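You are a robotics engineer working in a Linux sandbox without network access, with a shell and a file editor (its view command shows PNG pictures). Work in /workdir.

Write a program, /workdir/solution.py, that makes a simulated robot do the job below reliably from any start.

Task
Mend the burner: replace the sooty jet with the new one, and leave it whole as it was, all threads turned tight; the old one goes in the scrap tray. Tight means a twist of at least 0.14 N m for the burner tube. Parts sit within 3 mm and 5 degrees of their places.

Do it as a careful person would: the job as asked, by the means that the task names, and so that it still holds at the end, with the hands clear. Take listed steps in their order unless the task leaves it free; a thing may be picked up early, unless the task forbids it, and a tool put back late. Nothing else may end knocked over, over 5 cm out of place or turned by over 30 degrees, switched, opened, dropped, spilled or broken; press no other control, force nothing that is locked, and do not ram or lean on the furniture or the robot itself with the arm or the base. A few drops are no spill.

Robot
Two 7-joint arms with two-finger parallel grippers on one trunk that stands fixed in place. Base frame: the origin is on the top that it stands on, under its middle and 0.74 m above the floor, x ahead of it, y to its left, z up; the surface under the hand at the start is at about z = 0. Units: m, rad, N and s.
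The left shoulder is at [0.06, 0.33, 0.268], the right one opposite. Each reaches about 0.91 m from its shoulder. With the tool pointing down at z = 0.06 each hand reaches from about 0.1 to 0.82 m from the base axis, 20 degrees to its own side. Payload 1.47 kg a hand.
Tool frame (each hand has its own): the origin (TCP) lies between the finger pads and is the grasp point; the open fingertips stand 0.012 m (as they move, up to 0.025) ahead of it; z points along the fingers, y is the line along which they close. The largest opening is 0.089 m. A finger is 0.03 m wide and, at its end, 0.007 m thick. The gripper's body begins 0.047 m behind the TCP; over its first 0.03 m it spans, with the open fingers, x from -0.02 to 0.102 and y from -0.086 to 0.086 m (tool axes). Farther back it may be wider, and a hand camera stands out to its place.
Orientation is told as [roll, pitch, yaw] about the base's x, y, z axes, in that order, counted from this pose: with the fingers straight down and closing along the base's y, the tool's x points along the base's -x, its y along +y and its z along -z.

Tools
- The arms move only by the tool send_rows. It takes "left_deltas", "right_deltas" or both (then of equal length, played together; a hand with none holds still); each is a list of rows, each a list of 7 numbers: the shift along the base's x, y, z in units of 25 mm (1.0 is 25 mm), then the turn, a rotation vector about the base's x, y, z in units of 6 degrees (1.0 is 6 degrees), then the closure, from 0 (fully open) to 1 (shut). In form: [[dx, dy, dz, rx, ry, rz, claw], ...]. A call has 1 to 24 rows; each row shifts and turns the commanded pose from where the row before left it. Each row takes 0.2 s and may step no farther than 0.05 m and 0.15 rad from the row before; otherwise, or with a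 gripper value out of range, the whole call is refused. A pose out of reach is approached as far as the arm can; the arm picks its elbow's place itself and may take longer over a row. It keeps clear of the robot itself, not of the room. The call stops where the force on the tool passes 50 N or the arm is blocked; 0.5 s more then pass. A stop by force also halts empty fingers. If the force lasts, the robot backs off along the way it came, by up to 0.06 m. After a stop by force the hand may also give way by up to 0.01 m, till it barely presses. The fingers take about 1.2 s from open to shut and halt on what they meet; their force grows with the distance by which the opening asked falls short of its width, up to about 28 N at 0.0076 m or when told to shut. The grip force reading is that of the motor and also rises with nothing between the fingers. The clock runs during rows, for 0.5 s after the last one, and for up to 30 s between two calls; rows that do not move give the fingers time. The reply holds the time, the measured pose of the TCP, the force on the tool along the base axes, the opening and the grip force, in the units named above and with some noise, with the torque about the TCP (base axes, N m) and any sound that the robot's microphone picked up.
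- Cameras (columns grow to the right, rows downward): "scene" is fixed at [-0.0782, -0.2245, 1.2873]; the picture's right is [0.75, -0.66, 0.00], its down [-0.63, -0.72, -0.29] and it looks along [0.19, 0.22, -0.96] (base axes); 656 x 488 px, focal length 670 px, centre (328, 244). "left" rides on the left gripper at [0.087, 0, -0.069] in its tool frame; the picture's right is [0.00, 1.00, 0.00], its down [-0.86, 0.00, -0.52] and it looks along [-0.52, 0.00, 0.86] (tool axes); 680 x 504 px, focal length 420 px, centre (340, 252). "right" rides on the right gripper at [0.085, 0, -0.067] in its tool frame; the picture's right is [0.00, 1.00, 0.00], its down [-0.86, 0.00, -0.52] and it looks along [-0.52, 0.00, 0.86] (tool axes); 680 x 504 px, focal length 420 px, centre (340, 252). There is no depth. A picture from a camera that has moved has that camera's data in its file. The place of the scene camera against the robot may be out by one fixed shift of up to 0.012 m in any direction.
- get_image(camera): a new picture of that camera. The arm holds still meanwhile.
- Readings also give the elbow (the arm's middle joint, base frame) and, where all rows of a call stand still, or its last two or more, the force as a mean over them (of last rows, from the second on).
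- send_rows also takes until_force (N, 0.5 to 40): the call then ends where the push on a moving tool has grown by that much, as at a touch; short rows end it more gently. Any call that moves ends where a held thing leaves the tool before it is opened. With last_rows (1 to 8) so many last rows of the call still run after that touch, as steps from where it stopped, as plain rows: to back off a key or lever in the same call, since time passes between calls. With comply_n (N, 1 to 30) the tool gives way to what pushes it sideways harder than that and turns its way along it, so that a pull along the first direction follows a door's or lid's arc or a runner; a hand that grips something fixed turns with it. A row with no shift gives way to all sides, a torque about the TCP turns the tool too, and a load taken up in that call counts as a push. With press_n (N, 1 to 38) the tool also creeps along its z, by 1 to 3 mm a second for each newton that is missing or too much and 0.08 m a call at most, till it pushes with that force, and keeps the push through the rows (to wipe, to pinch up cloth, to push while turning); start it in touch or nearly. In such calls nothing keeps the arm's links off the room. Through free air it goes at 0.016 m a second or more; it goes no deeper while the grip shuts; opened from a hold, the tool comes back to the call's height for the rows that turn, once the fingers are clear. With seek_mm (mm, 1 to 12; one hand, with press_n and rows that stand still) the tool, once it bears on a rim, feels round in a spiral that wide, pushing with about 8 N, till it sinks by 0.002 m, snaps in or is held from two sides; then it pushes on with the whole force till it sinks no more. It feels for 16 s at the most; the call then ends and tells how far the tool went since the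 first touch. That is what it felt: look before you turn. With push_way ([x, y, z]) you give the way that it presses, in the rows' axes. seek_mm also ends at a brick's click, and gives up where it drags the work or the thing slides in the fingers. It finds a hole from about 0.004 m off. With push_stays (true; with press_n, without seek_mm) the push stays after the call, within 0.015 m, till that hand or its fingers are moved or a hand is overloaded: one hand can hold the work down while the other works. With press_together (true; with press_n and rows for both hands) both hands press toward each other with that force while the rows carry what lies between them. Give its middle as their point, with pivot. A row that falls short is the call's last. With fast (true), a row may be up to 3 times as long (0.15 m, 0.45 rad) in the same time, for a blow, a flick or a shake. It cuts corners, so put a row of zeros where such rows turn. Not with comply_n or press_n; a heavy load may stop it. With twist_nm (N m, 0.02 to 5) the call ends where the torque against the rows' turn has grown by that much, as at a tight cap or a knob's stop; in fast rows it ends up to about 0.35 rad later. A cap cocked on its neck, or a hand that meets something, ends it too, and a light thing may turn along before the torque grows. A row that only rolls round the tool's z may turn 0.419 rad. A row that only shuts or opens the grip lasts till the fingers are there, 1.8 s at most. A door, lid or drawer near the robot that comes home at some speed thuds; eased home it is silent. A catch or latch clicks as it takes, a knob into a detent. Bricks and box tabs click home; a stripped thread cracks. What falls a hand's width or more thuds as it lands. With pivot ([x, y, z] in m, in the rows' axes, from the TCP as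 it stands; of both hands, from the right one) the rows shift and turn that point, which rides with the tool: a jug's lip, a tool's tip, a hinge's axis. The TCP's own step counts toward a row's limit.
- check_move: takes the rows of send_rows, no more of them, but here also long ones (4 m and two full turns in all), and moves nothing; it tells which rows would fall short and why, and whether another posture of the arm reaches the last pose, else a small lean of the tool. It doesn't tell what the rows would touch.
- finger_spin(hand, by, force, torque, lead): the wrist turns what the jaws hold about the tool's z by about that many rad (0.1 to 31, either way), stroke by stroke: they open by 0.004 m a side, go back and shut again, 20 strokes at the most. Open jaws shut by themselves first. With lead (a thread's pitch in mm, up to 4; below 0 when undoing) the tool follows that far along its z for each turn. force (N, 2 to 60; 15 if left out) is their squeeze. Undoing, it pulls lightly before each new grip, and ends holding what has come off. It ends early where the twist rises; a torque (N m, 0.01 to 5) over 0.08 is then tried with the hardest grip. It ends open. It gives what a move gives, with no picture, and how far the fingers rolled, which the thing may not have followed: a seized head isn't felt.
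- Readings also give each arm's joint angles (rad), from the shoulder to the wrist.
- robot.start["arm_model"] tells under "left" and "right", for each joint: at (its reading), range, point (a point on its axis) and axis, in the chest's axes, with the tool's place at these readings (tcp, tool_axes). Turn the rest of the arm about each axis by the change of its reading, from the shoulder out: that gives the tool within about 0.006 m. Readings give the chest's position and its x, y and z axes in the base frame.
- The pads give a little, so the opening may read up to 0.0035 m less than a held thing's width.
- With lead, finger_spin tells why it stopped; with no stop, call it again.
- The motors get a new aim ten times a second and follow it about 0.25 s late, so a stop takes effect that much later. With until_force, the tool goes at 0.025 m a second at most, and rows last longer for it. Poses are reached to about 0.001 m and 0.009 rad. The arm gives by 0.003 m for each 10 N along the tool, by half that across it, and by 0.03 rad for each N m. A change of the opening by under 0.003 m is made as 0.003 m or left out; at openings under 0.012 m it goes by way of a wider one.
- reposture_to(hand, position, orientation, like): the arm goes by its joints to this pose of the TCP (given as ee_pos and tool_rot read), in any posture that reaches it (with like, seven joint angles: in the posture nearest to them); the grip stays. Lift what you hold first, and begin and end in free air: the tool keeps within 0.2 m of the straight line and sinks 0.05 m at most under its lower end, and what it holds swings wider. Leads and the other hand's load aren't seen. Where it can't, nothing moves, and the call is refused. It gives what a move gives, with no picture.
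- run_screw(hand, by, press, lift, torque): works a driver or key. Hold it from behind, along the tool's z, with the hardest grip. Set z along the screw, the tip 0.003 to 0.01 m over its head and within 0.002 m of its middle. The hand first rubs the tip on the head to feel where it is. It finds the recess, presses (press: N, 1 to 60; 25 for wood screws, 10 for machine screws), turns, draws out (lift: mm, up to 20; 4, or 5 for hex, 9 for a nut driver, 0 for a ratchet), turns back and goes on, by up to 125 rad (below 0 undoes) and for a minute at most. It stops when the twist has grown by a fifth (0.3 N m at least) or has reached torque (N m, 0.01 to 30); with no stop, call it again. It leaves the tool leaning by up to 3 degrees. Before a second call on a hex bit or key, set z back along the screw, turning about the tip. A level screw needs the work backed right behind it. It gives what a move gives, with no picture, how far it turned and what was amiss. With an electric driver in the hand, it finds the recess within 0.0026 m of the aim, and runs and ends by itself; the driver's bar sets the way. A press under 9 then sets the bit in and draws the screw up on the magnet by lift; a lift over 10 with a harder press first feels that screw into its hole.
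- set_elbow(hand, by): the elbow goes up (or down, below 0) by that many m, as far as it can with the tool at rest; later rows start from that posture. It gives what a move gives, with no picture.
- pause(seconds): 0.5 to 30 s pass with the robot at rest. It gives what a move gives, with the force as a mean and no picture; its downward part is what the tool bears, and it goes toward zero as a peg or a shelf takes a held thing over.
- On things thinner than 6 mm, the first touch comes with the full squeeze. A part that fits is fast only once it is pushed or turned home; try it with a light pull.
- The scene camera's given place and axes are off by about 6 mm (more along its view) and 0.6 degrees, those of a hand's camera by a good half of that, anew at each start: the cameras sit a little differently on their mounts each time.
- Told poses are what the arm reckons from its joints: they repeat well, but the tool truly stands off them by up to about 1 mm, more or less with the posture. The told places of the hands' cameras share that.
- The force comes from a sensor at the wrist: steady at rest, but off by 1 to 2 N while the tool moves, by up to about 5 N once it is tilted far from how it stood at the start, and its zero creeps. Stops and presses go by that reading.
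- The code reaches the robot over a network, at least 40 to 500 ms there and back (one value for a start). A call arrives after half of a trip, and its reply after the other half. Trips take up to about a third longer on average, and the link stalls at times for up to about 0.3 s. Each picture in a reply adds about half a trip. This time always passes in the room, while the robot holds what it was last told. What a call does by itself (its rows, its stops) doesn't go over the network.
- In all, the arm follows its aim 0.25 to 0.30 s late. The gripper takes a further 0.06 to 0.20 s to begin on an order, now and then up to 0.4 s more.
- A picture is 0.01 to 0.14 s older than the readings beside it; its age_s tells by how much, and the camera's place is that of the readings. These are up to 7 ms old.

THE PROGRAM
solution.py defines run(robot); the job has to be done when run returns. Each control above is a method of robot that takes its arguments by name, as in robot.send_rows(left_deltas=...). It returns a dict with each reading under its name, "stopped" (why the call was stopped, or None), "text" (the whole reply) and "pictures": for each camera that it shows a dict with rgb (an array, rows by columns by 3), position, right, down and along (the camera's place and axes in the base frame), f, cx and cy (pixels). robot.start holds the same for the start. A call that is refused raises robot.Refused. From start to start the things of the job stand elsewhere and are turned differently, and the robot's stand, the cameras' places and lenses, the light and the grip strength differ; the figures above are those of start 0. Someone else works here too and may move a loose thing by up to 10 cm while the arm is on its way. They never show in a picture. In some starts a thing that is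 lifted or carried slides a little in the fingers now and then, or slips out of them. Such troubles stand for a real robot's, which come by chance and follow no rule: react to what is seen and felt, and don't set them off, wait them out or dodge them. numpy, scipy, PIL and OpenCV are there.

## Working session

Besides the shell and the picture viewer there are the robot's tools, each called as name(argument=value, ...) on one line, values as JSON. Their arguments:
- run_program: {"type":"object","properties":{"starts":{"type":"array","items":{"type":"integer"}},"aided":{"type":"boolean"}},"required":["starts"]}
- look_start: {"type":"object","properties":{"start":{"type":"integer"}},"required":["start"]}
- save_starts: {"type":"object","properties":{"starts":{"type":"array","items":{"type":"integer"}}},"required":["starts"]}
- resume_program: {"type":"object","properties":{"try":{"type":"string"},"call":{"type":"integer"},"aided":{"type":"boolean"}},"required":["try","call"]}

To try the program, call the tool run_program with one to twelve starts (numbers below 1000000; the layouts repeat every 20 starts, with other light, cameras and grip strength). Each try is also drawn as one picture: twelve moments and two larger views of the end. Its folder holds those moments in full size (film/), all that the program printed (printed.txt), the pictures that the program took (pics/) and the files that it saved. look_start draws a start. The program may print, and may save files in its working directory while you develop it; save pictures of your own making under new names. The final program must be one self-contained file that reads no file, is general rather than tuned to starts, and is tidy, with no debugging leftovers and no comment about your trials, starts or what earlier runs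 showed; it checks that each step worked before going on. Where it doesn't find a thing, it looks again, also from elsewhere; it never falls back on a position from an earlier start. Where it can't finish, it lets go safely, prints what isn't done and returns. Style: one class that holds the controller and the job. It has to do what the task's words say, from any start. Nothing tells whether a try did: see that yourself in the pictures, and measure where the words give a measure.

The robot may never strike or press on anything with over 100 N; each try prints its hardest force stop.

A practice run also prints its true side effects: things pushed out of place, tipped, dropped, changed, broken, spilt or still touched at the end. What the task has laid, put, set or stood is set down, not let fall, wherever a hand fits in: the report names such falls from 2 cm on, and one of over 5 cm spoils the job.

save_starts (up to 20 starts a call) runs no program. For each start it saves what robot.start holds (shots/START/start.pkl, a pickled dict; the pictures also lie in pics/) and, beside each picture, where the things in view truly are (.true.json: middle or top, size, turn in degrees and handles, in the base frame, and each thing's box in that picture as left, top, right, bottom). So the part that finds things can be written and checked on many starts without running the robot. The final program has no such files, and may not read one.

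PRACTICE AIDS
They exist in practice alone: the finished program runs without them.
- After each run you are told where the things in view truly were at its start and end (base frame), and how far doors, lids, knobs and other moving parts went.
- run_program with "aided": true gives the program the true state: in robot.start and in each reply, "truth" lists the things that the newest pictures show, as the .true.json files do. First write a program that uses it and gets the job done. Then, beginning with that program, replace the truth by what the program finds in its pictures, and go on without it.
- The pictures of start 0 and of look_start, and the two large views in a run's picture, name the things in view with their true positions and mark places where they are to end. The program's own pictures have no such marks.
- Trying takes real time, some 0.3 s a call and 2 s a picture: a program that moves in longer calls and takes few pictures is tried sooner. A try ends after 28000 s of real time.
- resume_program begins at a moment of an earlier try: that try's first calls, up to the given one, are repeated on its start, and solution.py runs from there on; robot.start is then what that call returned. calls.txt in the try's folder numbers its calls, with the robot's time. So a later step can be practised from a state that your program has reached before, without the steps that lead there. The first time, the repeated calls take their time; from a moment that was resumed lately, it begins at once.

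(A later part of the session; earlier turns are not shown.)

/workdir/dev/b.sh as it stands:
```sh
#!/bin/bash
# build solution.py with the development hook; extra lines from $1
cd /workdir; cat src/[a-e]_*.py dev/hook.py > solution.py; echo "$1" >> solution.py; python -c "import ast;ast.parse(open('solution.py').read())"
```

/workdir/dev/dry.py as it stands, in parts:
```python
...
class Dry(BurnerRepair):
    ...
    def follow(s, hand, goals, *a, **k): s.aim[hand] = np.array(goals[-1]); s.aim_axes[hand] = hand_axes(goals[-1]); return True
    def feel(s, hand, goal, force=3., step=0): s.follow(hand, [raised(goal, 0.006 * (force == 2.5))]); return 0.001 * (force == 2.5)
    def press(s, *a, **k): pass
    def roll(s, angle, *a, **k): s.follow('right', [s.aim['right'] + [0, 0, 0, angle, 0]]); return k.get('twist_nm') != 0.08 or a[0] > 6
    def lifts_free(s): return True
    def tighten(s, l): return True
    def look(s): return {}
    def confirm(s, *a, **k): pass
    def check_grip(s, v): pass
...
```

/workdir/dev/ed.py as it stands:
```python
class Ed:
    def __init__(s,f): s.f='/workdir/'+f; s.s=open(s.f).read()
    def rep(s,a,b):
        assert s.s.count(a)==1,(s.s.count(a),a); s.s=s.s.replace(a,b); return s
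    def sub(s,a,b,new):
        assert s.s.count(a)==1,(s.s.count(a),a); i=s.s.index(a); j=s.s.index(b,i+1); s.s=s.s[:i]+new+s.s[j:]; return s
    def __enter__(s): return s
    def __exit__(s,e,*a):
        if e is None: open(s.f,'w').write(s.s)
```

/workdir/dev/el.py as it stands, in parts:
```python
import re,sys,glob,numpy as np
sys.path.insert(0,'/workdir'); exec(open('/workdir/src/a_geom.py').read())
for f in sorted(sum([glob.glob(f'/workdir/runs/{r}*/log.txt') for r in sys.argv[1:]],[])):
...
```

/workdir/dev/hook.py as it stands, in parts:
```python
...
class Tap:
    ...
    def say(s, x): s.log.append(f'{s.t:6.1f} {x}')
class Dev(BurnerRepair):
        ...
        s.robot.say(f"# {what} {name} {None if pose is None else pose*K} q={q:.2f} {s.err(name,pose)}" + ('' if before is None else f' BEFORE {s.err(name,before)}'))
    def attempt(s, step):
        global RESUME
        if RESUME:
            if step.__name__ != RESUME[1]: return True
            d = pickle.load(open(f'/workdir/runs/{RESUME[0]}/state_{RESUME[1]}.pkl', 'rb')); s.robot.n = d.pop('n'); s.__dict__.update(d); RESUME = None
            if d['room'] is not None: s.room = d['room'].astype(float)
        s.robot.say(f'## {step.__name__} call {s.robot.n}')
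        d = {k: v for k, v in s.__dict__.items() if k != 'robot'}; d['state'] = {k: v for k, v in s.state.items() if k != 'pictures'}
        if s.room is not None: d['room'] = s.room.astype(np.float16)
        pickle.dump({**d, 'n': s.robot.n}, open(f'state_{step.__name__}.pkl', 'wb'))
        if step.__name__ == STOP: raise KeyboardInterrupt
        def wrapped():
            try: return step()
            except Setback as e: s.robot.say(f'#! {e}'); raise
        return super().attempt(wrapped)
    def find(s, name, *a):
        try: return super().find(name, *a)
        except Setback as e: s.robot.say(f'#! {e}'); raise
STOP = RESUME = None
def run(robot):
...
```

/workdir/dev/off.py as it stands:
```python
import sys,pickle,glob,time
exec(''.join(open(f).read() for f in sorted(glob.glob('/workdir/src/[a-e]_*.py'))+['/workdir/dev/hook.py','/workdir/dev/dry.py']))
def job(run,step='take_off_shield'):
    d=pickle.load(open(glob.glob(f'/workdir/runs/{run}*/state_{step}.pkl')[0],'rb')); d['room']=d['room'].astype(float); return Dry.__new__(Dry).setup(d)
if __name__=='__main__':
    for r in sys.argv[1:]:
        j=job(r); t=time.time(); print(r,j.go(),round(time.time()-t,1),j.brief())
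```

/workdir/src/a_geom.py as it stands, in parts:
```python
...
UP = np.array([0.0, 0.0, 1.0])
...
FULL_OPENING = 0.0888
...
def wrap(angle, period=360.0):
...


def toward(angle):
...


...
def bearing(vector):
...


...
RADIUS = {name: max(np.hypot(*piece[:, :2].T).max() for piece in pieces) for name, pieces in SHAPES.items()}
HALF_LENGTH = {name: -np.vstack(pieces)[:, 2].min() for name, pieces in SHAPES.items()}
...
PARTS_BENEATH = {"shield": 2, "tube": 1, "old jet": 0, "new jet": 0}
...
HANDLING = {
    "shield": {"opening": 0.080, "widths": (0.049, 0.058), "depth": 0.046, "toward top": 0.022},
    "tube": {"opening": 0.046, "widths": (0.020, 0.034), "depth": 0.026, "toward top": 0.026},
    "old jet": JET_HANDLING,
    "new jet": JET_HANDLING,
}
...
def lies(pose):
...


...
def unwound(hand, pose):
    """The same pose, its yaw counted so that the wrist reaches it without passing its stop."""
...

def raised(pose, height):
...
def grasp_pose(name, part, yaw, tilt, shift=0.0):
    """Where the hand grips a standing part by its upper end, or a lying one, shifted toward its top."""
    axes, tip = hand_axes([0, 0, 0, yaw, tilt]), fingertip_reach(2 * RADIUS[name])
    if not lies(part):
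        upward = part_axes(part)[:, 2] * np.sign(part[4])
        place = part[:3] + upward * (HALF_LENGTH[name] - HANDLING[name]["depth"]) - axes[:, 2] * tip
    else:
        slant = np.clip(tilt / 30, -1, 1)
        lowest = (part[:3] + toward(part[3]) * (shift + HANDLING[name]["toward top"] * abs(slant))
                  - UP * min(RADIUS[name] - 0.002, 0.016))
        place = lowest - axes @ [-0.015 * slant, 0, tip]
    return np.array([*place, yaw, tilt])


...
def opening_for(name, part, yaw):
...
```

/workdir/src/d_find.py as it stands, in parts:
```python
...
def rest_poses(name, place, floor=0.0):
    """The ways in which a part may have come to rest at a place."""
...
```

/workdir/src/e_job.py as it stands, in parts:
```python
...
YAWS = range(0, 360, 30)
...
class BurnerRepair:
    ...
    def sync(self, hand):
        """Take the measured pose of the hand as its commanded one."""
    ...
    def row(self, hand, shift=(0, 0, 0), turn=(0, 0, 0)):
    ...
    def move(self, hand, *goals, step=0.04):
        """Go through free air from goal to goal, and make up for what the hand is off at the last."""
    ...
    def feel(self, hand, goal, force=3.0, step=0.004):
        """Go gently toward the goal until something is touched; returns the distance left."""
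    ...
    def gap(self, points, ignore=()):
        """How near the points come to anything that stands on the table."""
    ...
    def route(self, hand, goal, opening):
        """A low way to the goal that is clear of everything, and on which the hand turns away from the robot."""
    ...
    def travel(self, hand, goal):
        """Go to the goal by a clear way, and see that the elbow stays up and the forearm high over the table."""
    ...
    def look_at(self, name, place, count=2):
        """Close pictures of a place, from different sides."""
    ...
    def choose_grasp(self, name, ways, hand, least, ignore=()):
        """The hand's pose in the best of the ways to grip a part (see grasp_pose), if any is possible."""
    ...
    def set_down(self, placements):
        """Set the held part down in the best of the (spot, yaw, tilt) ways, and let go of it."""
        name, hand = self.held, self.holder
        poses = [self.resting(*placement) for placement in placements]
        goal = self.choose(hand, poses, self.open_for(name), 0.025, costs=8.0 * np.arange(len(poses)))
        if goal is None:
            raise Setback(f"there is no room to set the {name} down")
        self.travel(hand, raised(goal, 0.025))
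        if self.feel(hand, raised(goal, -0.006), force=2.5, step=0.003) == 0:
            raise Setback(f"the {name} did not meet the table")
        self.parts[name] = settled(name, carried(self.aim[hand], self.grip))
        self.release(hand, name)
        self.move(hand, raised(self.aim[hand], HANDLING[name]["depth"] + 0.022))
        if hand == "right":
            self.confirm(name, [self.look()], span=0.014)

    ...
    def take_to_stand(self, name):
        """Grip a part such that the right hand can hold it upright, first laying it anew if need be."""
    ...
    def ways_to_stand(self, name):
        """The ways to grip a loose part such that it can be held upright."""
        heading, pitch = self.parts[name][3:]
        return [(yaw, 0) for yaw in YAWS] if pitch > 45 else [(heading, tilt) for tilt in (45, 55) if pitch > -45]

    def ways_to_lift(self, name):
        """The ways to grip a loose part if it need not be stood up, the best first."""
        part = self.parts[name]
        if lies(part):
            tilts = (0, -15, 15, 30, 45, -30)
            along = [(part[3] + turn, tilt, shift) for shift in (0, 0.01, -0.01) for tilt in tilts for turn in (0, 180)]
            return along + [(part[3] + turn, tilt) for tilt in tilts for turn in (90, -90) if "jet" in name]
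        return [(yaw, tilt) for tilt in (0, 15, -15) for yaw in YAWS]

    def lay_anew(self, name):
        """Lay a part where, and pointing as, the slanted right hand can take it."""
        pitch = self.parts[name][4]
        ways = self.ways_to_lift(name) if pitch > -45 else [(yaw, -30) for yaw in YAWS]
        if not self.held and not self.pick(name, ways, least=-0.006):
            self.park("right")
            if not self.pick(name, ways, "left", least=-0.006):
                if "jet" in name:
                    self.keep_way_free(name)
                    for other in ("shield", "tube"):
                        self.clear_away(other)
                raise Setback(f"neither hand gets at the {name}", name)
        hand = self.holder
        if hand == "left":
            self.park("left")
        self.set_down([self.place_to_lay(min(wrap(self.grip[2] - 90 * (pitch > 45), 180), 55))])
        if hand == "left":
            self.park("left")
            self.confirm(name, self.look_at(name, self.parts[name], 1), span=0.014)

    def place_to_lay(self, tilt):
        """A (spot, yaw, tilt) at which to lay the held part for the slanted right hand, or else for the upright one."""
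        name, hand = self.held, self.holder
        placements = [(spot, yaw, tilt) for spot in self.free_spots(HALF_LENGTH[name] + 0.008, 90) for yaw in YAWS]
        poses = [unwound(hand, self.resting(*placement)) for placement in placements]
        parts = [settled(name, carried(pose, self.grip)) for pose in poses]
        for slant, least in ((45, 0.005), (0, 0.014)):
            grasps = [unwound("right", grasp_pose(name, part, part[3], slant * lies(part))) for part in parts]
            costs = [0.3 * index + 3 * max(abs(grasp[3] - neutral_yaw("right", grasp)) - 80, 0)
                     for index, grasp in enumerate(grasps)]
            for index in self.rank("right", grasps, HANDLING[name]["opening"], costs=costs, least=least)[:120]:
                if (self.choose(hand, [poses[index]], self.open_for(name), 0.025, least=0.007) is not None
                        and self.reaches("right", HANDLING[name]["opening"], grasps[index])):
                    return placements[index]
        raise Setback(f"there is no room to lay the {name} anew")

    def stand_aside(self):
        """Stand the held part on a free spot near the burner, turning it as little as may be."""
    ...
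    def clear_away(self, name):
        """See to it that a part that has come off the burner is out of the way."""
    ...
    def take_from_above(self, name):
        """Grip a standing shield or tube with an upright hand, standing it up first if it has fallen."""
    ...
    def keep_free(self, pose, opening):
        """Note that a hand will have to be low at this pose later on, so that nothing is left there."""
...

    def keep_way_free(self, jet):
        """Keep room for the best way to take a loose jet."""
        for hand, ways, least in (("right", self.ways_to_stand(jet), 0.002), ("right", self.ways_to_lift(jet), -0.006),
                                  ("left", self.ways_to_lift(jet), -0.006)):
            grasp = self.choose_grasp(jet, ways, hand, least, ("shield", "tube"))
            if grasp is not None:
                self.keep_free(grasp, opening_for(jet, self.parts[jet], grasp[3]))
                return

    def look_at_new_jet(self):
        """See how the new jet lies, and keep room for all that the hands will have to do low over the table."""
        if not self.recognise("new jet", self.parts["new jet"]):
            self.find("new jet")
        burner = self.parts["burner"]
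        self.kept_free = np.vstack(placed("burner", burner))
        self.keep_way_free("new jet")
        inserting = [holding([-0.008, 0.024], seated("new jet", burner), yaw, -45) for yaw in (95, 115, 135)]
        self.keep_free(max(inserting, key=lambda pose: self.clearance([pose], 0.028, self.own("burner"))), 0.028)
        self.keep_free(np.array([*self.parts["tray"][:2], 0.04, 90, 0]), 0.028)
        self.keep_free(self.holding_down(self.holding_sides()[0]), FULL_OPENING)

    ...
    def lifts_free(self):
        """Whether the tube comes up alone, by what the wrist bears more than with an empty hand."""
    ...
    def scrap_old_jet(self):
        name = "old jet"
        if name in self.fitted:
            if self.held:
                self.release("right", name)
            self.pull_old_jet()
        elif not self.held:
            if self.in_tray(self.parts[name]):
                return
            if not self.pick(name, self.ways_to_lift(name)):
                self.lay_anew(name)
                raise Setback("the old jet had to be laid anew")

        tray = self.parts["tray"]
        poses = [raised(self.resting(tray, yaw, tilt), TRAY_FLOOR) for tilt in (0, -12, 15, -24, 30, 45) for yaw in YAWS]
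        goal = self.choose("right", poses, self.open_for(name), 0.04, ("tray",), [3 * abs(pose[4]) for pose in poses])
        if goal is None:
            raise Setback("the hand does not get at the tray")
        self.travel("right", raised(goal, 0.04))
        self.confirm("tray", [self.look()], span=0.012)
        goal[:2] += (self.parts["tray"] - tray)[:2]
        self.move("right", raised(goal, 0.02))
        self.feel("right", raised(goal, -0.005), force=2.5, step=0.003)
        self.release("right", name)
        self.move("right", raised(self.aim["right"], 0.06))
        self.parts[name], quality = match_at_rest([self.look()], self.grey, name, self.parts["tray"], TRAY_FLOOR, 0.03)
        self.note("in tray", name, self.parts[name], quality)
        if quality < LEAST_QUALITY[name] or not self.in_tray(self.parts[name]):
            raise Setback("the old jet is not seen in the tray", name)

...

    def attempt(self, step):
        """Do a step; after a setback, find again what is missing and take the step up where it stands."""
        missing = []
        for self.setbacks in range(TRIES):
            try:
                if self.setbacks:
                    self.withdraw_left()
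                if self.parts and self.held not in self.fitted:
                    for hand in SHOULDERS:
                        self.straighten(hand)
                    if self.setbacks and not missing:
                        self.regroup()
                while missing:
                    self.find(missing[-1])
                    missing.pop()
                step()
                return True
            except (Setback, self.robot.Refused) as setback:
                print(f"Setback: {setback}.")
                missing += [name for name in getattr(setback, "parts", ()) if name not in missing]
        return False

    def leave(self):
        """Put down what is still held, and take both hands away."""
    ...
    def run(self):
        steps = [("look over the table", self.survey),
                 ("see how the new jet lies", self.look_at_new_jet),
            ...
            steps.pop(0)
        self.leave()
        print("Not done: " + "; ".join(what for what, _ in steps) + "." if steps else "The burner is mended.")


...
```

View /workdir/runs/071_start202/film.png

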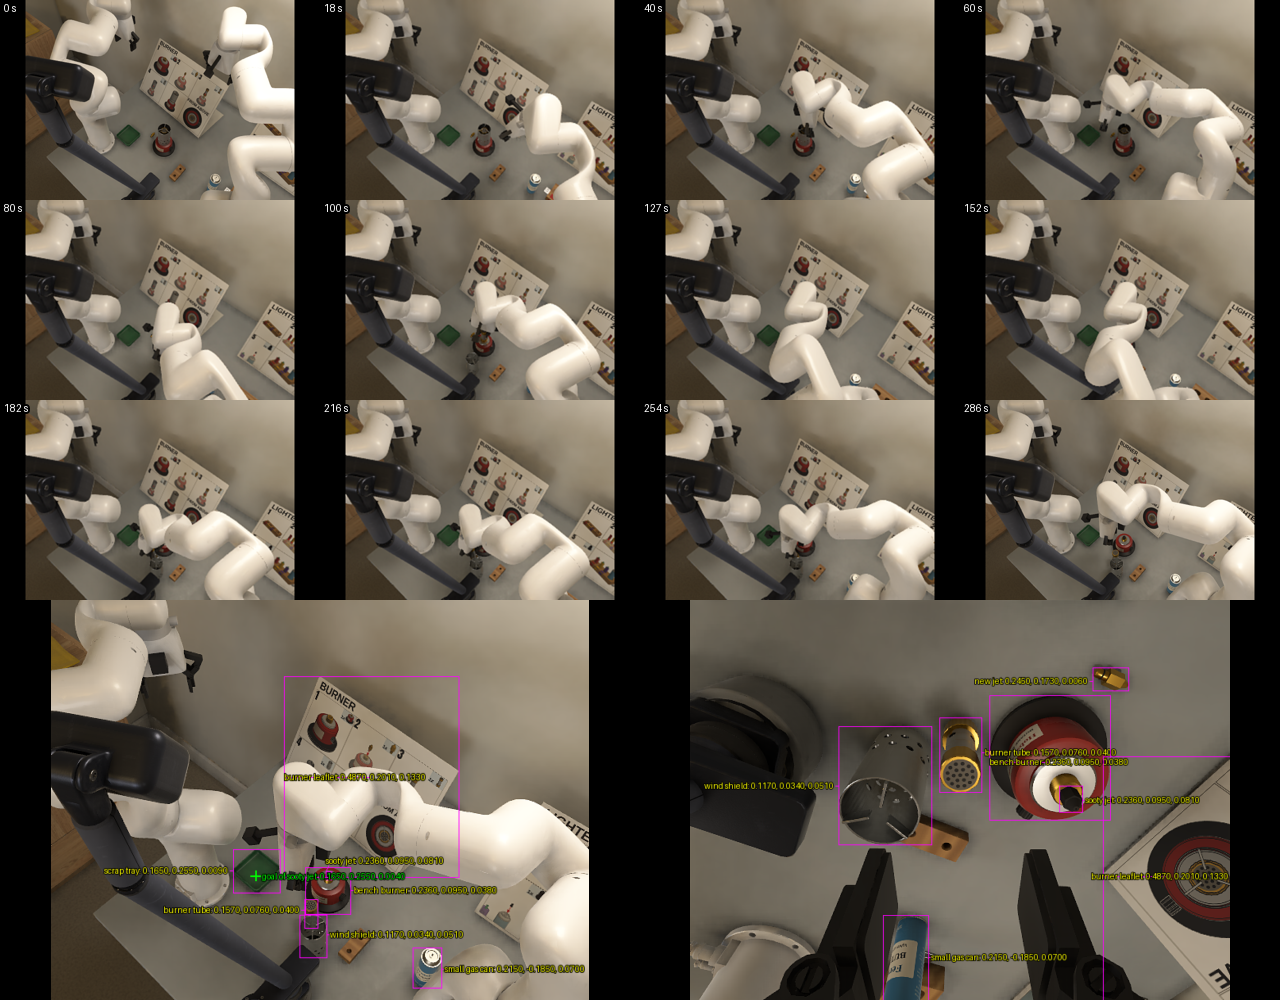

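```bash
cd /workdir && for d in runs/06[4-6]_* runs/071_*; do awk -v d=$d '/# weight/{w=1} w&&/seconds/{s=$0} w&&/until_force.: 2.5/{match(s,/p=\[[^]]*\]/); a=substr(s,RSTART,RLENGTH); match($0,/p=\[[^]]*\]/); b=substr($0,RSTART,RLENGTH); match($0,/op=[0-9.]*/); o=substr($0,RSTART,RLENGTH); f=1; w=0} f&&/# confirm tube/{match($0,/confirm tube \[[^]]*\]/); print d,a,b,o,substr($0,RSTART+13,RLENGTH-13); exit}' $d/log.txt; done | tr -s ' ' | cut -c6-150 | head -50; grep -c "twist_nm': 0.3" runs/071_start202/log.txt;  grep "twist_nm': 0.3" runs/071_start202/log.txt | cut -c1-170
```

```text
064_start162 p=[233.7 92.7 157.9] p=[349.8 90.4 73.5] op=28.5 [350.1 90.7 40. 354.7 90. ]
064_start166 p=[333.1 142.5 157.1] p=[179.6 10. 74.4] op=28.4 [179.8 10.1 40. 372.2 90. ]
064_start167 p=[333.9 143.2 157.6] p=[269.7 71.7 74.6] op=28.3 [269.9 71.6 40. 321.5 90. ]
064_start169 p=[235.1 141.2 158.6] p=[359.1 159.9 74. ] op=28.9 [359.2 159.3 40. 356.4 90. ]
064_start171 p=[283.3 41.3 158.1] p=[388. 158.9 74. ] op=28.3 [388.9 158.3 40. 371.1 90. ]
064_start173 p=[234.6 142.6 157.5] p=[469.6 -19.9 73.4] op=28.5 [469.5 -19.4 40. 356.7 90. ]
064_start174 p=[333.8 93.2 158.6] p=[270.6 20.2 74. ] op=28.5 [270.2 19.5 40. 319.2 90. ]
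064_start175 p=[334.3 143.3 156.1] p=[269.9 70.6 73.9] op=28.5 [270.4 69.4 40. 322.1 90. ]
064_start176 p=[334.4 144.1 158. ] p=[280.3 69.8 74. ] op=28.5 [280.2 69.3 40. 347.1 90. ]
064_start177 p=[283.4 42.3 157.8] p=[150.6 69.7 73.6] op=28.4 [150.4 69.6 40. 320.8 90. ]
064_start178 p=[284.8 42.6 157.9] p=[369.9 159.6 74. ] op=28.4 [368.9 159.5 40. 371.3 90. ]
064_start179 p=[282.8 43. 157.5] p=[420. 79.8 73.8] op=28.4 [419.5 79.7 40. 346. 90. ]
065_start0 p=[283.3 43.9 156.5] p=[215.9 205.3 43.9] op=12.0 [232.5 -3.7 40. 0. 90. ]
065_start103 p=[284.1 42.7 158. ] p=[219.4 -29.9 74.4] op=28.4 [218.9 -30.4 40. 321.4 90. ]
065_start116 p=[334. 142.9 156.5] p=[270.3 70.4 73.6] op=28.4 [270.4 70.7 40. 321.6 90. ]
065_start162 p=[235.6 91.3 158.2] p=[149.9 90.8 73.7] op=28.5 [149.7 90.5 40. 289.7 90. ]
065_start164 p=[283.6 43.8 157.7] p=[240.2 -30.4 74. ] op=28.4 [240.3 -29.6 40. 370.8 90. ]
065_start168 p=[283.3 43.9 158.4] p=[419.1 119.7 74.5] op=28.3 [418.8 120. 40. 371.2 90. ]
065_start172 p=[334.3 93.9 156.7] p=[440.3 -80.4 73.8] op=28.3 [440.1 -80.8 40. 369.4 90. ]
065_start173 p=[234.1 143. 157.3] p=[85.6 94.9 41.1] op=13.4 [365.2 -76.9 15.5 147.6 0. ]
065_start184 p=[283.3 43.9 157.5] p=[239.3 -29.3 91.7] op=28.8 [245.4 -30.5 40. 345.9 90. ]
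065_start36 p=[334.1 142.9 157.1] p=[268.5 71.3 73.5] op=28.5 [268.7 70.6 40. 321.6 90. ]
065_start40 p=[284.2 44.4 156.8] p=[230.2 -20.6 73.7] op=28.5 [229.9 -20.1 40. 345.7 90. ]
065_start56 p=[333.1 142.8 155.4] p=[281.2 70.3 73.3] op=28.4 [281.4 70.1 40. 347. 90. ]
066_start180 p=[284.1 42.8 156.1] p=[240.3 -30.1 73.7] op=28.4 [240.5 -31.2 40. 280.9 90. ]
066_start181 p=[332.9 43.6 156.7] p=[198.9 -40.4 73.7] op=28.9 [199.5 -40.5 40. 390.7 90. ]
066_start182 p=[235.5 92.2 157.3] p=[149.3 91.6 73.8] op=28.3 [149.7 90.6 40. 289.2 90. ]
066_start183 p=[285.3 44. 158. ] p=[150.9 69.5 74.7] op=28.3 [150.6 69.4 40. 321.1 90. ]
066_start185 p=[333.2 43.5 157. ] p=[ 279.4 -149.4 74.4] op=28.3 [ 279. -149.5 40. 316.2 90. ]
066_start186 p=[334.2 142.7 155.9] p=[260.1 -49.9 73.7] op=28.3 [260.2 -49.7 40. 346.8 90. ]
066_start187 p=[333.7 143.1 157. ] p=[270.8 69.3 73.3] op=28.4 [270.6 69.7 40. 321.9 90. ]
066_start188 p=[283.4 42.1 156.4] p=[428. 50.2 73.7] op=28.4 [428.5 50. 40. 346.1 90. ]
066_start189 p=[233.5 143.5 158.5] p=[360.1 160.2 74.7] op=28.9 [360.3 160.1 40. 357. 90. ]
066_start190 p=[335. 92.2 158.1] p=[218.7 120.7 73.6] op=28.5 [218.6 120.3 40. 368.7 90. ]
066_start191 p=[280.4 42.1 158.2] p=[399.6 120.3 74.3] op=28.3 [399.8 120.1 40. 371.2 90. ]
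066_start193 p=[232.6 143.2 158.2] p=[468.1 -19.2 74. ] op=28.9 [469.5 -19.4 40. 356.3 90. ]
071_start201 p=[333.6 43.1 156.7] p=[180.9 70.5 73.8] op=28.8 [181.3 70. 40. 341.2 90. ]
071_start203 p=[284.1 42.5 158.7] p=[221.3 -30.6 74.9] op=28.3 [221.5 -31.1 40. 321. 90. ]
071_start204 p=[283.7 42.9 158.3] p=[240.5 -29.8 74.2] op=28.4 [240.2 -29.6 40. 371.1 90. ]
071_start205 p=[331.7 42.8 157.4] p=[459.2 29.7 75.4] op=28.9 [460.5 30.1 40. 365.7 90. ]
071_start206 p=[333. 143.2 154.7] p=[260.4 -50.2 74. ] op=28.5 [260.6 -50.7 40. 346.8 90. ]
071_start207 p=[334.1 142.5 158.3] p=[271. 70. 74.3] op=28.4 [270.2 69.5 40. 321.6 90. ]
071_start208 p=[283.7 42.9 158.4] p=[429.6 50.2 73.9] op=28.4 [429.6 49.9 40. 346.4 90. ]
071_start209 p=[234.3 142.4 157.2] p=[359.4 159.5 74. ] op=28.7 [360.2 159.5 40. 356.6 90. ]
071_start210 p=[334.4 93.5 155.6] p=[220. 119.7 84.5] op=28.9 [221.8 119.6 40. 369.1 90. ]
071_start213 p=[233.4 142.8 157.8] p=[469.4 -20. 74.4] op=28.9 [469.5 -19.7 40. 356.9 90. ]
5
  99.5 r n12 {'press_n': 10, 'comply_n': 2, 'twist_nm': 0.3} p=[234.1  94.8 143.6] r=[ 0.2  0.3 19.4] F=[-1.5, -0.8, 10.8] Tz=-0.03 op=28.3 q=[ -61   -7  127  127    8   
 115.5 r n12 {'press_n': 10, 'comply_n': 2, 'twist_nm': 0.3} p=[233.8  95.  143.3] r=[ 0.3  0.6 19.5] F=[-2.4, -2.5, 10.3] Tz=-0.03 op=28.9 q=[ -57   -8  123  127    9   
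 129.9 r n12 {'press_n': 10, 'comply_n': 2, 'twist_nm': 0.3} p=[235.1  94.3 143.9] r=[ 0.6  1.  19.7] F=[-2.5, -1.3, 10.9] Tz=-0.04 op=28.9 q=[ -55   -8  121  126   11   
 144.6 r n12 {'press_n': 10, 'comply_n': 2, 'twist_nm': 0.3} p=[235.1  94.4 143.8] r=[ 0.5  0.6 19.4] F=[-1.0, -3.2, 11.8] Tz=-0.03 op=28.3 q=[ -54   -8  120  127   10   
 160.0 r n13 {'press_n': 10, 'comply_n': 2, 'twist_nm': 0.3} p=[235.1  95.  143. ] r=[ 0.  -0.2 19.7] F=[0.3, -0.4, 7.8] Tz=-0.02 op=28.9 q=[ -54   -8  120  127    9   49
```

```bash
cd /workdir && python - <<'EOF'
import sys; sys.path.insert(0,'dev')
from ed import Ed
with Ed('dev/dry.py') as e:
    e.rep("    def lifts_free(s): return True\n","    def lifts_free(s): return True\n    def travel(s, hand, goal): s.move(hand, *s.route(hand, unwound(hand, goal), s.opening[hand]))\n    def look_at(s, *a): return []\n")
with Ed('src/e_job.py') as e:
    e.rep('''raised(goal, -0.006), force=2.5, step=0.003) == 0''','''raised(goal, -0.02), force=2.5, step=0.003) == 0''')
    e.rep('''self.feel("right", raised(goal, -0.005), force=2.5, step=0.003)''','''self.feel("right", raised(goal, -0.012), force=2.5, step=0.003)''')
    e.rep('''                if "jet" in name:
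                    self.keep_way_free(name)
                    for other in ("shield", "tube"):
                        self.clear_away(other)
''','''                self.keep_way_free(name)
                for other in ("shield", "tube")[:2 - PARTS_BENEATH[name]]:
                    self.clear_away(other)
''')
    e.sub('    def keep_way_free(self, jet):','    def look_at_new_jet','''    def keep_way_free(self, name):
        """Keep room for the best way to take a loose part."""
        for hand, ways, least in (("right", self.ways_to_stand(name), 0.002), ("right", self.ways_to_lift(name), -0.006),
                                  ("left", self.ways_to_lift(name), -0.006)):
            grasp = self.choose_grasp(name, ways, hand, least, ("shield", "tube"))
            if grasp is not None:
                self.keep_free(grasp, opening_for(name, self.parts[name], grasp[3]))
                return

''')
EOF
sed -i "s/s.follow(hand, \[raised(goal, 0.006 \* (force == 2.5))\])/s.follow(hand, [raised(goal, 0.02 * (force == 2.5))])/" dev/dry.py
cat > dev/fall.py <<'EOF'
import sys; sys.argv,args=sys.argv[:1],sys.argv[1:]
exec(open('/workdir/dev/off.py').read().split("if __name__")[0])
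from multiprocessing import Pool
name=args[0]; step={'tube':'scrap_old_jet','shield':'take_off_tube','old jet':'fit_new_jet','new jet':'fit_new_jet'}[name]
def one(a):
    run,seed=a; j=job(run,step); rng=np.random.default_rng(seed); j.parts.pop(name,None)
    for _ in range(500):
        p=j.parts['burner'][:3]+rng.uniform(0.05,0.17)*toward(rng.uniform(0,360))
        ps=[q for q in rest_poses(name,p) if lies(q)]; pose=ps[0].copy(); pose[3]=rng.uniform(0,360)
        pts=np.vstack([np.linspace(pose[:3]-HALF_LENGTH[name]*toward(pose[3]),pose[:3]+HALF_LENGTH[name]*toward(pose[3]),7)])
        if j.gap(pts[1:-1],(name,))>0.8*RADIUS[name] and j.gap(pts,(name,))>0.003: break
    j.parts[name]=pose; r=[]
    for k in range(3):
        j.setbacks=k
        try:
            j.take_from_above(name) if 'jet' not in name else j.take_to_stand(name)
            r.append('ok'); break
        except Setback as e: r.append(str(e))
    d=pose[:3]-j.parts['burner'][:3]
    return run,seed,np.round(pose*[1e3,1e3,1e3,1,1]),round(np.hypot(*d[:2])*1e3),round(wrap(pose[3]-bearing(d))),r
runs=['071_start201','071_start203','071_start205','071_start206','071_start209','071_start210','066_start182','066_start193','066_start188','066_start185']
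if __name__=='__main__':
    with Pool(int(args[2]) if len(args)>2 else 4) as P: R=P.map(one,[(r,100*i+s) for i,r in enumerate(runs) for s in range(int(args[1]))],1)
    for x in R:
        if x[-1]!=['ok']: print(*x)
    print(sum(x[-1][-1]=='ok' for x in R),'of',len(R))
EOF
nproc; time python dev/fall.py tube 8 $(nproc)
```

```text
2
071_start201 1 [440.  12.  16.  52.   0.] 111 70 ['neither hand gets at the tube', 'neither hand gets at the tube', 'neither hand gets at the tube']
071_start201 7 [434. -29.  16. 279.   0.] 125 -44 ['neither hand gets at the tube', 'neither hand gets at the tube', 'neither hand gets at the tube']
071_start203 100 [356.  35.  16. 103.   0.] 73 109 ['neither hand gets at the tube', 'neither hand gets at the tube', 'neither hand gets at the tube']
071_start203 107 [158.  61.  16. 181.   0.] 128 9 ['neither hand gets at the tube', 'ok']
071_start206 300 [329. 209.  16.   9.   0.] 65 -85 ['neither hand gets at the tube', 'neither hand gets at the tube', 'neither hand gets at the tube']
071_start206 302 [376. 254.  16.  89.   0.] 117 20 ['neither hand gets at the tube', 'neither hand gets at the tube', 'neither hand gets at the tube']
071_start206 303 [367.  69.  16.  39.   0.] 83 105 ['neither hand gets at the tube', 'neither hand gets at the tube', 'neither hand gets at the tube']
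071_start206 304 [364. 266.  16. 285.   0.] 125 -152 ['neither hand gets at the tube', 'neither hand gets at the tube', 'neither hand gets at the tube']
071_start206 305 [173. 127.  16.  35.   0.] 162 -151 ['neither hand gets at the tube', 'ok']
071_start209 407 [232. 213.  16. 353.   0.] 69 -99 ['neither hand gets at the tube', 'neither hand gets at the tube', 'neither hand gets at the tube']
066_start188 804 [323. -23.  16.  33.   0.] 76 94 ['neither hand gets at the tube', 'neither hand gets at the tube', 'neither hand gets at the tube']
066_start185 903 [481. -16.  16.  89.   0.] 158 112 ['neither hand gets at the tube', 'neither hand gets at the tube', 'neither hand gets at the tube']
066_start185 906 [473.  65.  16.  93.   0.] 139 85 ['neither hand gets at the tube', 'neither hand gets at the tube', 'neither hand gets at the tube']
69 of 80
real	3m2.138s
user	5m58.014s
sys	0m1.737s
```

```bash
cd /workdir && python - <<'EOF'
import sys; sys.path.insert(0,'dev')
from ed import Ed
with Ed('src/e_job.py') as e:
    e.sub('    def ways_to_lift(self, name):','    def lay_anew','''    def ways_to_lift(self, name):
        """The ways to grip a loose part if it need not be stood up, the best first."""
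        part = self.parts[name]
        if not lies(part):
            return [(yaw, tilt) for tilt in (0, 15, -15) for yaw in YAWS]
        tilts, end = (0, -15, 15, 30, 45, -30), HALF_LENGTH[name] - 0.008
        along = [(part[3] + turn, tilt, shift) for shift in (0, end / 2, -end / 2, end, -end)
                 for tilt in tilts for turn in (0, 180)]
        return along + [(part[3] + turn, tilt, 0) for tilt in tilts for turn in (90, -90) if "jet" in name]

''')
    e.rep('''        return [(yaw, 0) for yaw in YAWS] if pitch > 45 else [(heading, tilt) for tilt in (45, 55) if pitch > -45]
''','''        if pitch > 45:
            return [(yaw, 0) for yaw in YAWS]
        return [(heading, tilt, HANDLING[name]["toward top"]) for tilt in (45, 55) if pitch > -45]
''')
    e.rep('''grasp_pose(name, part, part[3], slant * lies(part))) for part in parts]''','''grasp_pose(name, part, part[3], slant * lies(part), shift)) for part in parts]''')
    e.rep('''for slant, least in ((45, 0.005), (0, 0.014)):''','''for slant, shift, least in ((45, HANDLING[name]["toward top"], 0.005), (0, 0.0, 0.014)):''')
with Ed('src/a_geom.py') as e:
    e.rep('''        slant = np.clip(tilt / 30, -1, 1)
        lowest = (part[:3] + toward(part[3]) * (shift + HANDLING[name]["toward top"] * abs(slant))
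                  - UP * min(RADIUS[name] - 0.002, 0.016))
        place = lowest - axes @ [-0.015 * slant, 0, tip]
''','''        lowest = part[:3] + toward(part[3]) * shift - UP * min(RADIUS[name] - 0.002, 0.016)
        place = lowest - axes @ [-0.015 * np.clip(tilt / 30, -1, 1), 0, tip]
''')
EOF
grep -n "grasp_pose(" src/*.py | cut -c1-170; time python dev/fall.py tube 8 2
```

```text
src/a_geom.py:217:def grasp_pose(name, part, yaw, tilt, shift=0.0):
src/e_job.py:443:        return self.choose(hand, [grasp_pose(name, part, *way) for way in ways],
src/e_job.py:557:            grasps = [unwound("right", grasp_pose(name, part, part[3], slant * lies(part), shift)) for part in parts]
src/e_job.py:748:        grasp = grasp_pose("tube", seated("tube", self.parts["burner"]), 0, 0)
src/e_job.py:762:        self.move("right", grasp_pose("tube", seated("tube", self.parts["burner"]), yaw, 0))
src/e_job.py:812:            grasps = [grasp_pose(name, seated(name, self.parts["burner"]), side + turn, -12) for turn in (0, 15, 30)]
src/e_job.py:837:        self.close_on(name, jet, grasp_pose(name, jet, *grasp[3:]))
src/e_job.py:922:        grasp = self.choose("right", [grasp_pose(name, jet, neutral_yaw("right", jet) + turn, 0) for turn in turns],
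src/e_job.py:933:        self.close_on(name, jet, grasp_pose(name, jet, grasp[3], 0))
071_start201 7 [434. -29.  16. 279.   0.] 125 -44 ['neither hand gets at the tube', 'neither hand gets at the tube', 'neither hand gets at the tube']
071_start203 100 [356.  35.  16. 103.   0.] 73 109 ['neither hand gets at the tube', 'neither hand gets at the tube', 'neither hand gets at the tube']
071_start203 102 [225.   8.  16. 297.   0.] 69 86 ['neither hand gets at the tube', 'neither hand gets at the tube', 'neither hand gets at the tube']
071_start203 107 [158.  61.  16. 181.   0.] 128 9 ['neither hand gets at the tube', 'ok']
071_start206 300 [329. 209.  16.   9.   0.] 65 -85 ['neither hand gets at the tube', 'neither hand gets at the tube', 'neither hand gets at the tube']
071_start206 302 [376. 254.  16.  89.   0.] 117 20 ['neither hand gets at the tube', 'neither hand gets at the tube', 'neither hand gets at the tube']
071_start209 407 [232. 213.  16. 353.   0.] 69 -99 ['neither hand gets at the tube', 'neither hand gets at the tube', 'neither hand gets at the tube']
066_start182 605 [144.  97.  16. 249.   0.] 92 71 ['neither hand gets at the tube', 'ok']
066_start185 903 [481. -16.  16.  89.   0.] 158 112 ['neither hand gets at the tube', 'neither hand gets at the tube', 'neither hand gets at the tube']
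066_start185 906 [473.  65.  16.  93.   0.] 139 85 ['neither hand gets at the tube', 'neither hand gets at the tube', 'neither hand gets at the tube']
72 of 80
real	2m55.078s
user	5m43.577s
sys	0m1.153s
```

```bash
cd /workdir && python - <<'EOF'
import sys; sys.path.insert(0,'dev')
from ed import Ed
with Ed('src/e_job.py') as e:
    e.rep('''        tilts, end = (0, -15, 15, 30, 45, -30), HALF_LENGTH[name] - 0.008
        along = [(part[3] + turn, tilt, shift) for shift in (0, end / 2, -end / 2, end, -end)
                 for tilt in tilts for turn in (0, 180)]
''','''        tilts, shifts = (0, -15, 15, 30, 45, -30), (0, 0.008, -0.008, 0.024, -0.024, 0.036, -0.036)
        along = [(part[3] + turn, tilt, shift) for shift in shifts for tilt in tilts for turn in (0, 180)
                 if abs(shift) < HALF_LENGTH[name]]
''')
    e.rep('''    def attempt(self, step):
        """Do a step; after a setback, find again what is missing and take the step up where it stands."""''','''    def attempt(self, step, part):
        """Do a step with a part; after a setback, find again what is missing and take the step up where it stands."""''')
    e.rep('''                    missing.pop()
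                step()
''','''                    missing.pop()
                if self.held not in (None, part):
                    self.stand_aside()
                step()
''')
    e.sub('        steps = [("look over','        self.leave()','''        steps = [("look over the table", self.survey, None),
                 ("see how the new jet lies", self.look_at_new_jet, None),
                 ("take the wind shield off", self.take_off_shield, "shield"),
                 ("unscrew the burner tube", self.take_off_tube, "tube"),
                 ("put the sooty jet in the scrap tray", self.scrap_old_jet, "old jet"),
                 ("fit the new jet", self.fit_new_jet, "new jet"),
                 ("screw the burner tube on tight", self.screw_on_tube, "tube"),
                 ("put the wind shield back", self.put_shield_back, "shield")]
        while steps and self.attempt(*steps[0][1:]):
            steps.pop(0)
''')
    e.rep('"; ".join(what for what, _ in steps)','"; ".join(step[0] for step in steps)')
with Ed('dev/hook.py') as e:
    e.rep('def attempt(s, step):','def attempt(s, step, part):')
    e.rep('return super().attempt(wrapped)','return super().attempt(wrapped, part)')
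    e.rep('''    def find(s, name, *a):''','''    def travel(s, hand, goal):
        s.loose = CHAOS and s.held and s.holder == hand and s.held not in s.fitted and s.drops.count(s.held) < 1 and RNG.random() < CHAOS
        try: return super().travel(hand, goal)
        finally: s.loose = False
    loose, drops = False, []
    def send(s, hand, rows, **o):
        if s.loose and len(rows) > 3:
            k = RNG.integers(1, len(rows)); s.loose = False; s.drops = s.drops + [s.held]; s.robot.say(f'#! CHAOS drops {s.held}'); print('chaos', s.held)
            w = 1 - min(s.state[hand + '_opening'] + 0.012, FULL_OPENING) / FULL_OPENING
            rows = rows[:k] + [r[:6] + [w] for r in rows[k:k + 3]] + [[0] * 6 + [w]] * max(0, k + 3 - len(rows))
            s.robot.send_rows(**{hand + '_deltas': rows[:24]}, **o); s.sync(hand); rows, o = [s.row(hand)], {}
            ran = super().send(hand, rows); s.sync(hand); return False
        return super().send(hand, rows, **o)
    def find(s, name, *a):''')
    e.rep('STOP = RESUME = None','STOP = RESUME = None; CHAOS = 0; RNG = np.random.default_rng()')
EOF
dev/b.sh "CHAOS=0.45"; sed -n '/def attempt/,/return False/p' src/e_job.py
```

```text
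    def attempt(self, step, part):
        """Do a step with a part; after a setback, find again what is missing and take the step up where it stands."""
        missing = []
        for self.setbacks in range(TRIES):
            try:
                if self.setbacks:
                    self.withdraw_left()
                if self.parts and self.held not in self.fitted:
                    for hand in SHOULDERS:
                        self.straighten(hand)
                    if self.setbacks and not missing:
                        self.regroup()
                while missing:
                    self.find(missing[-1])
                    missing.pop()
                if self.held not in (None, part):
                    self.stand_aside()
                step()
                return True
            except (Setback, self.robot.Refused) as setback:
                print(f"Setback: {setback}.")
                missing += [name for name in getattr(setback, "parts", ()) if name not in missing]
        return False
```

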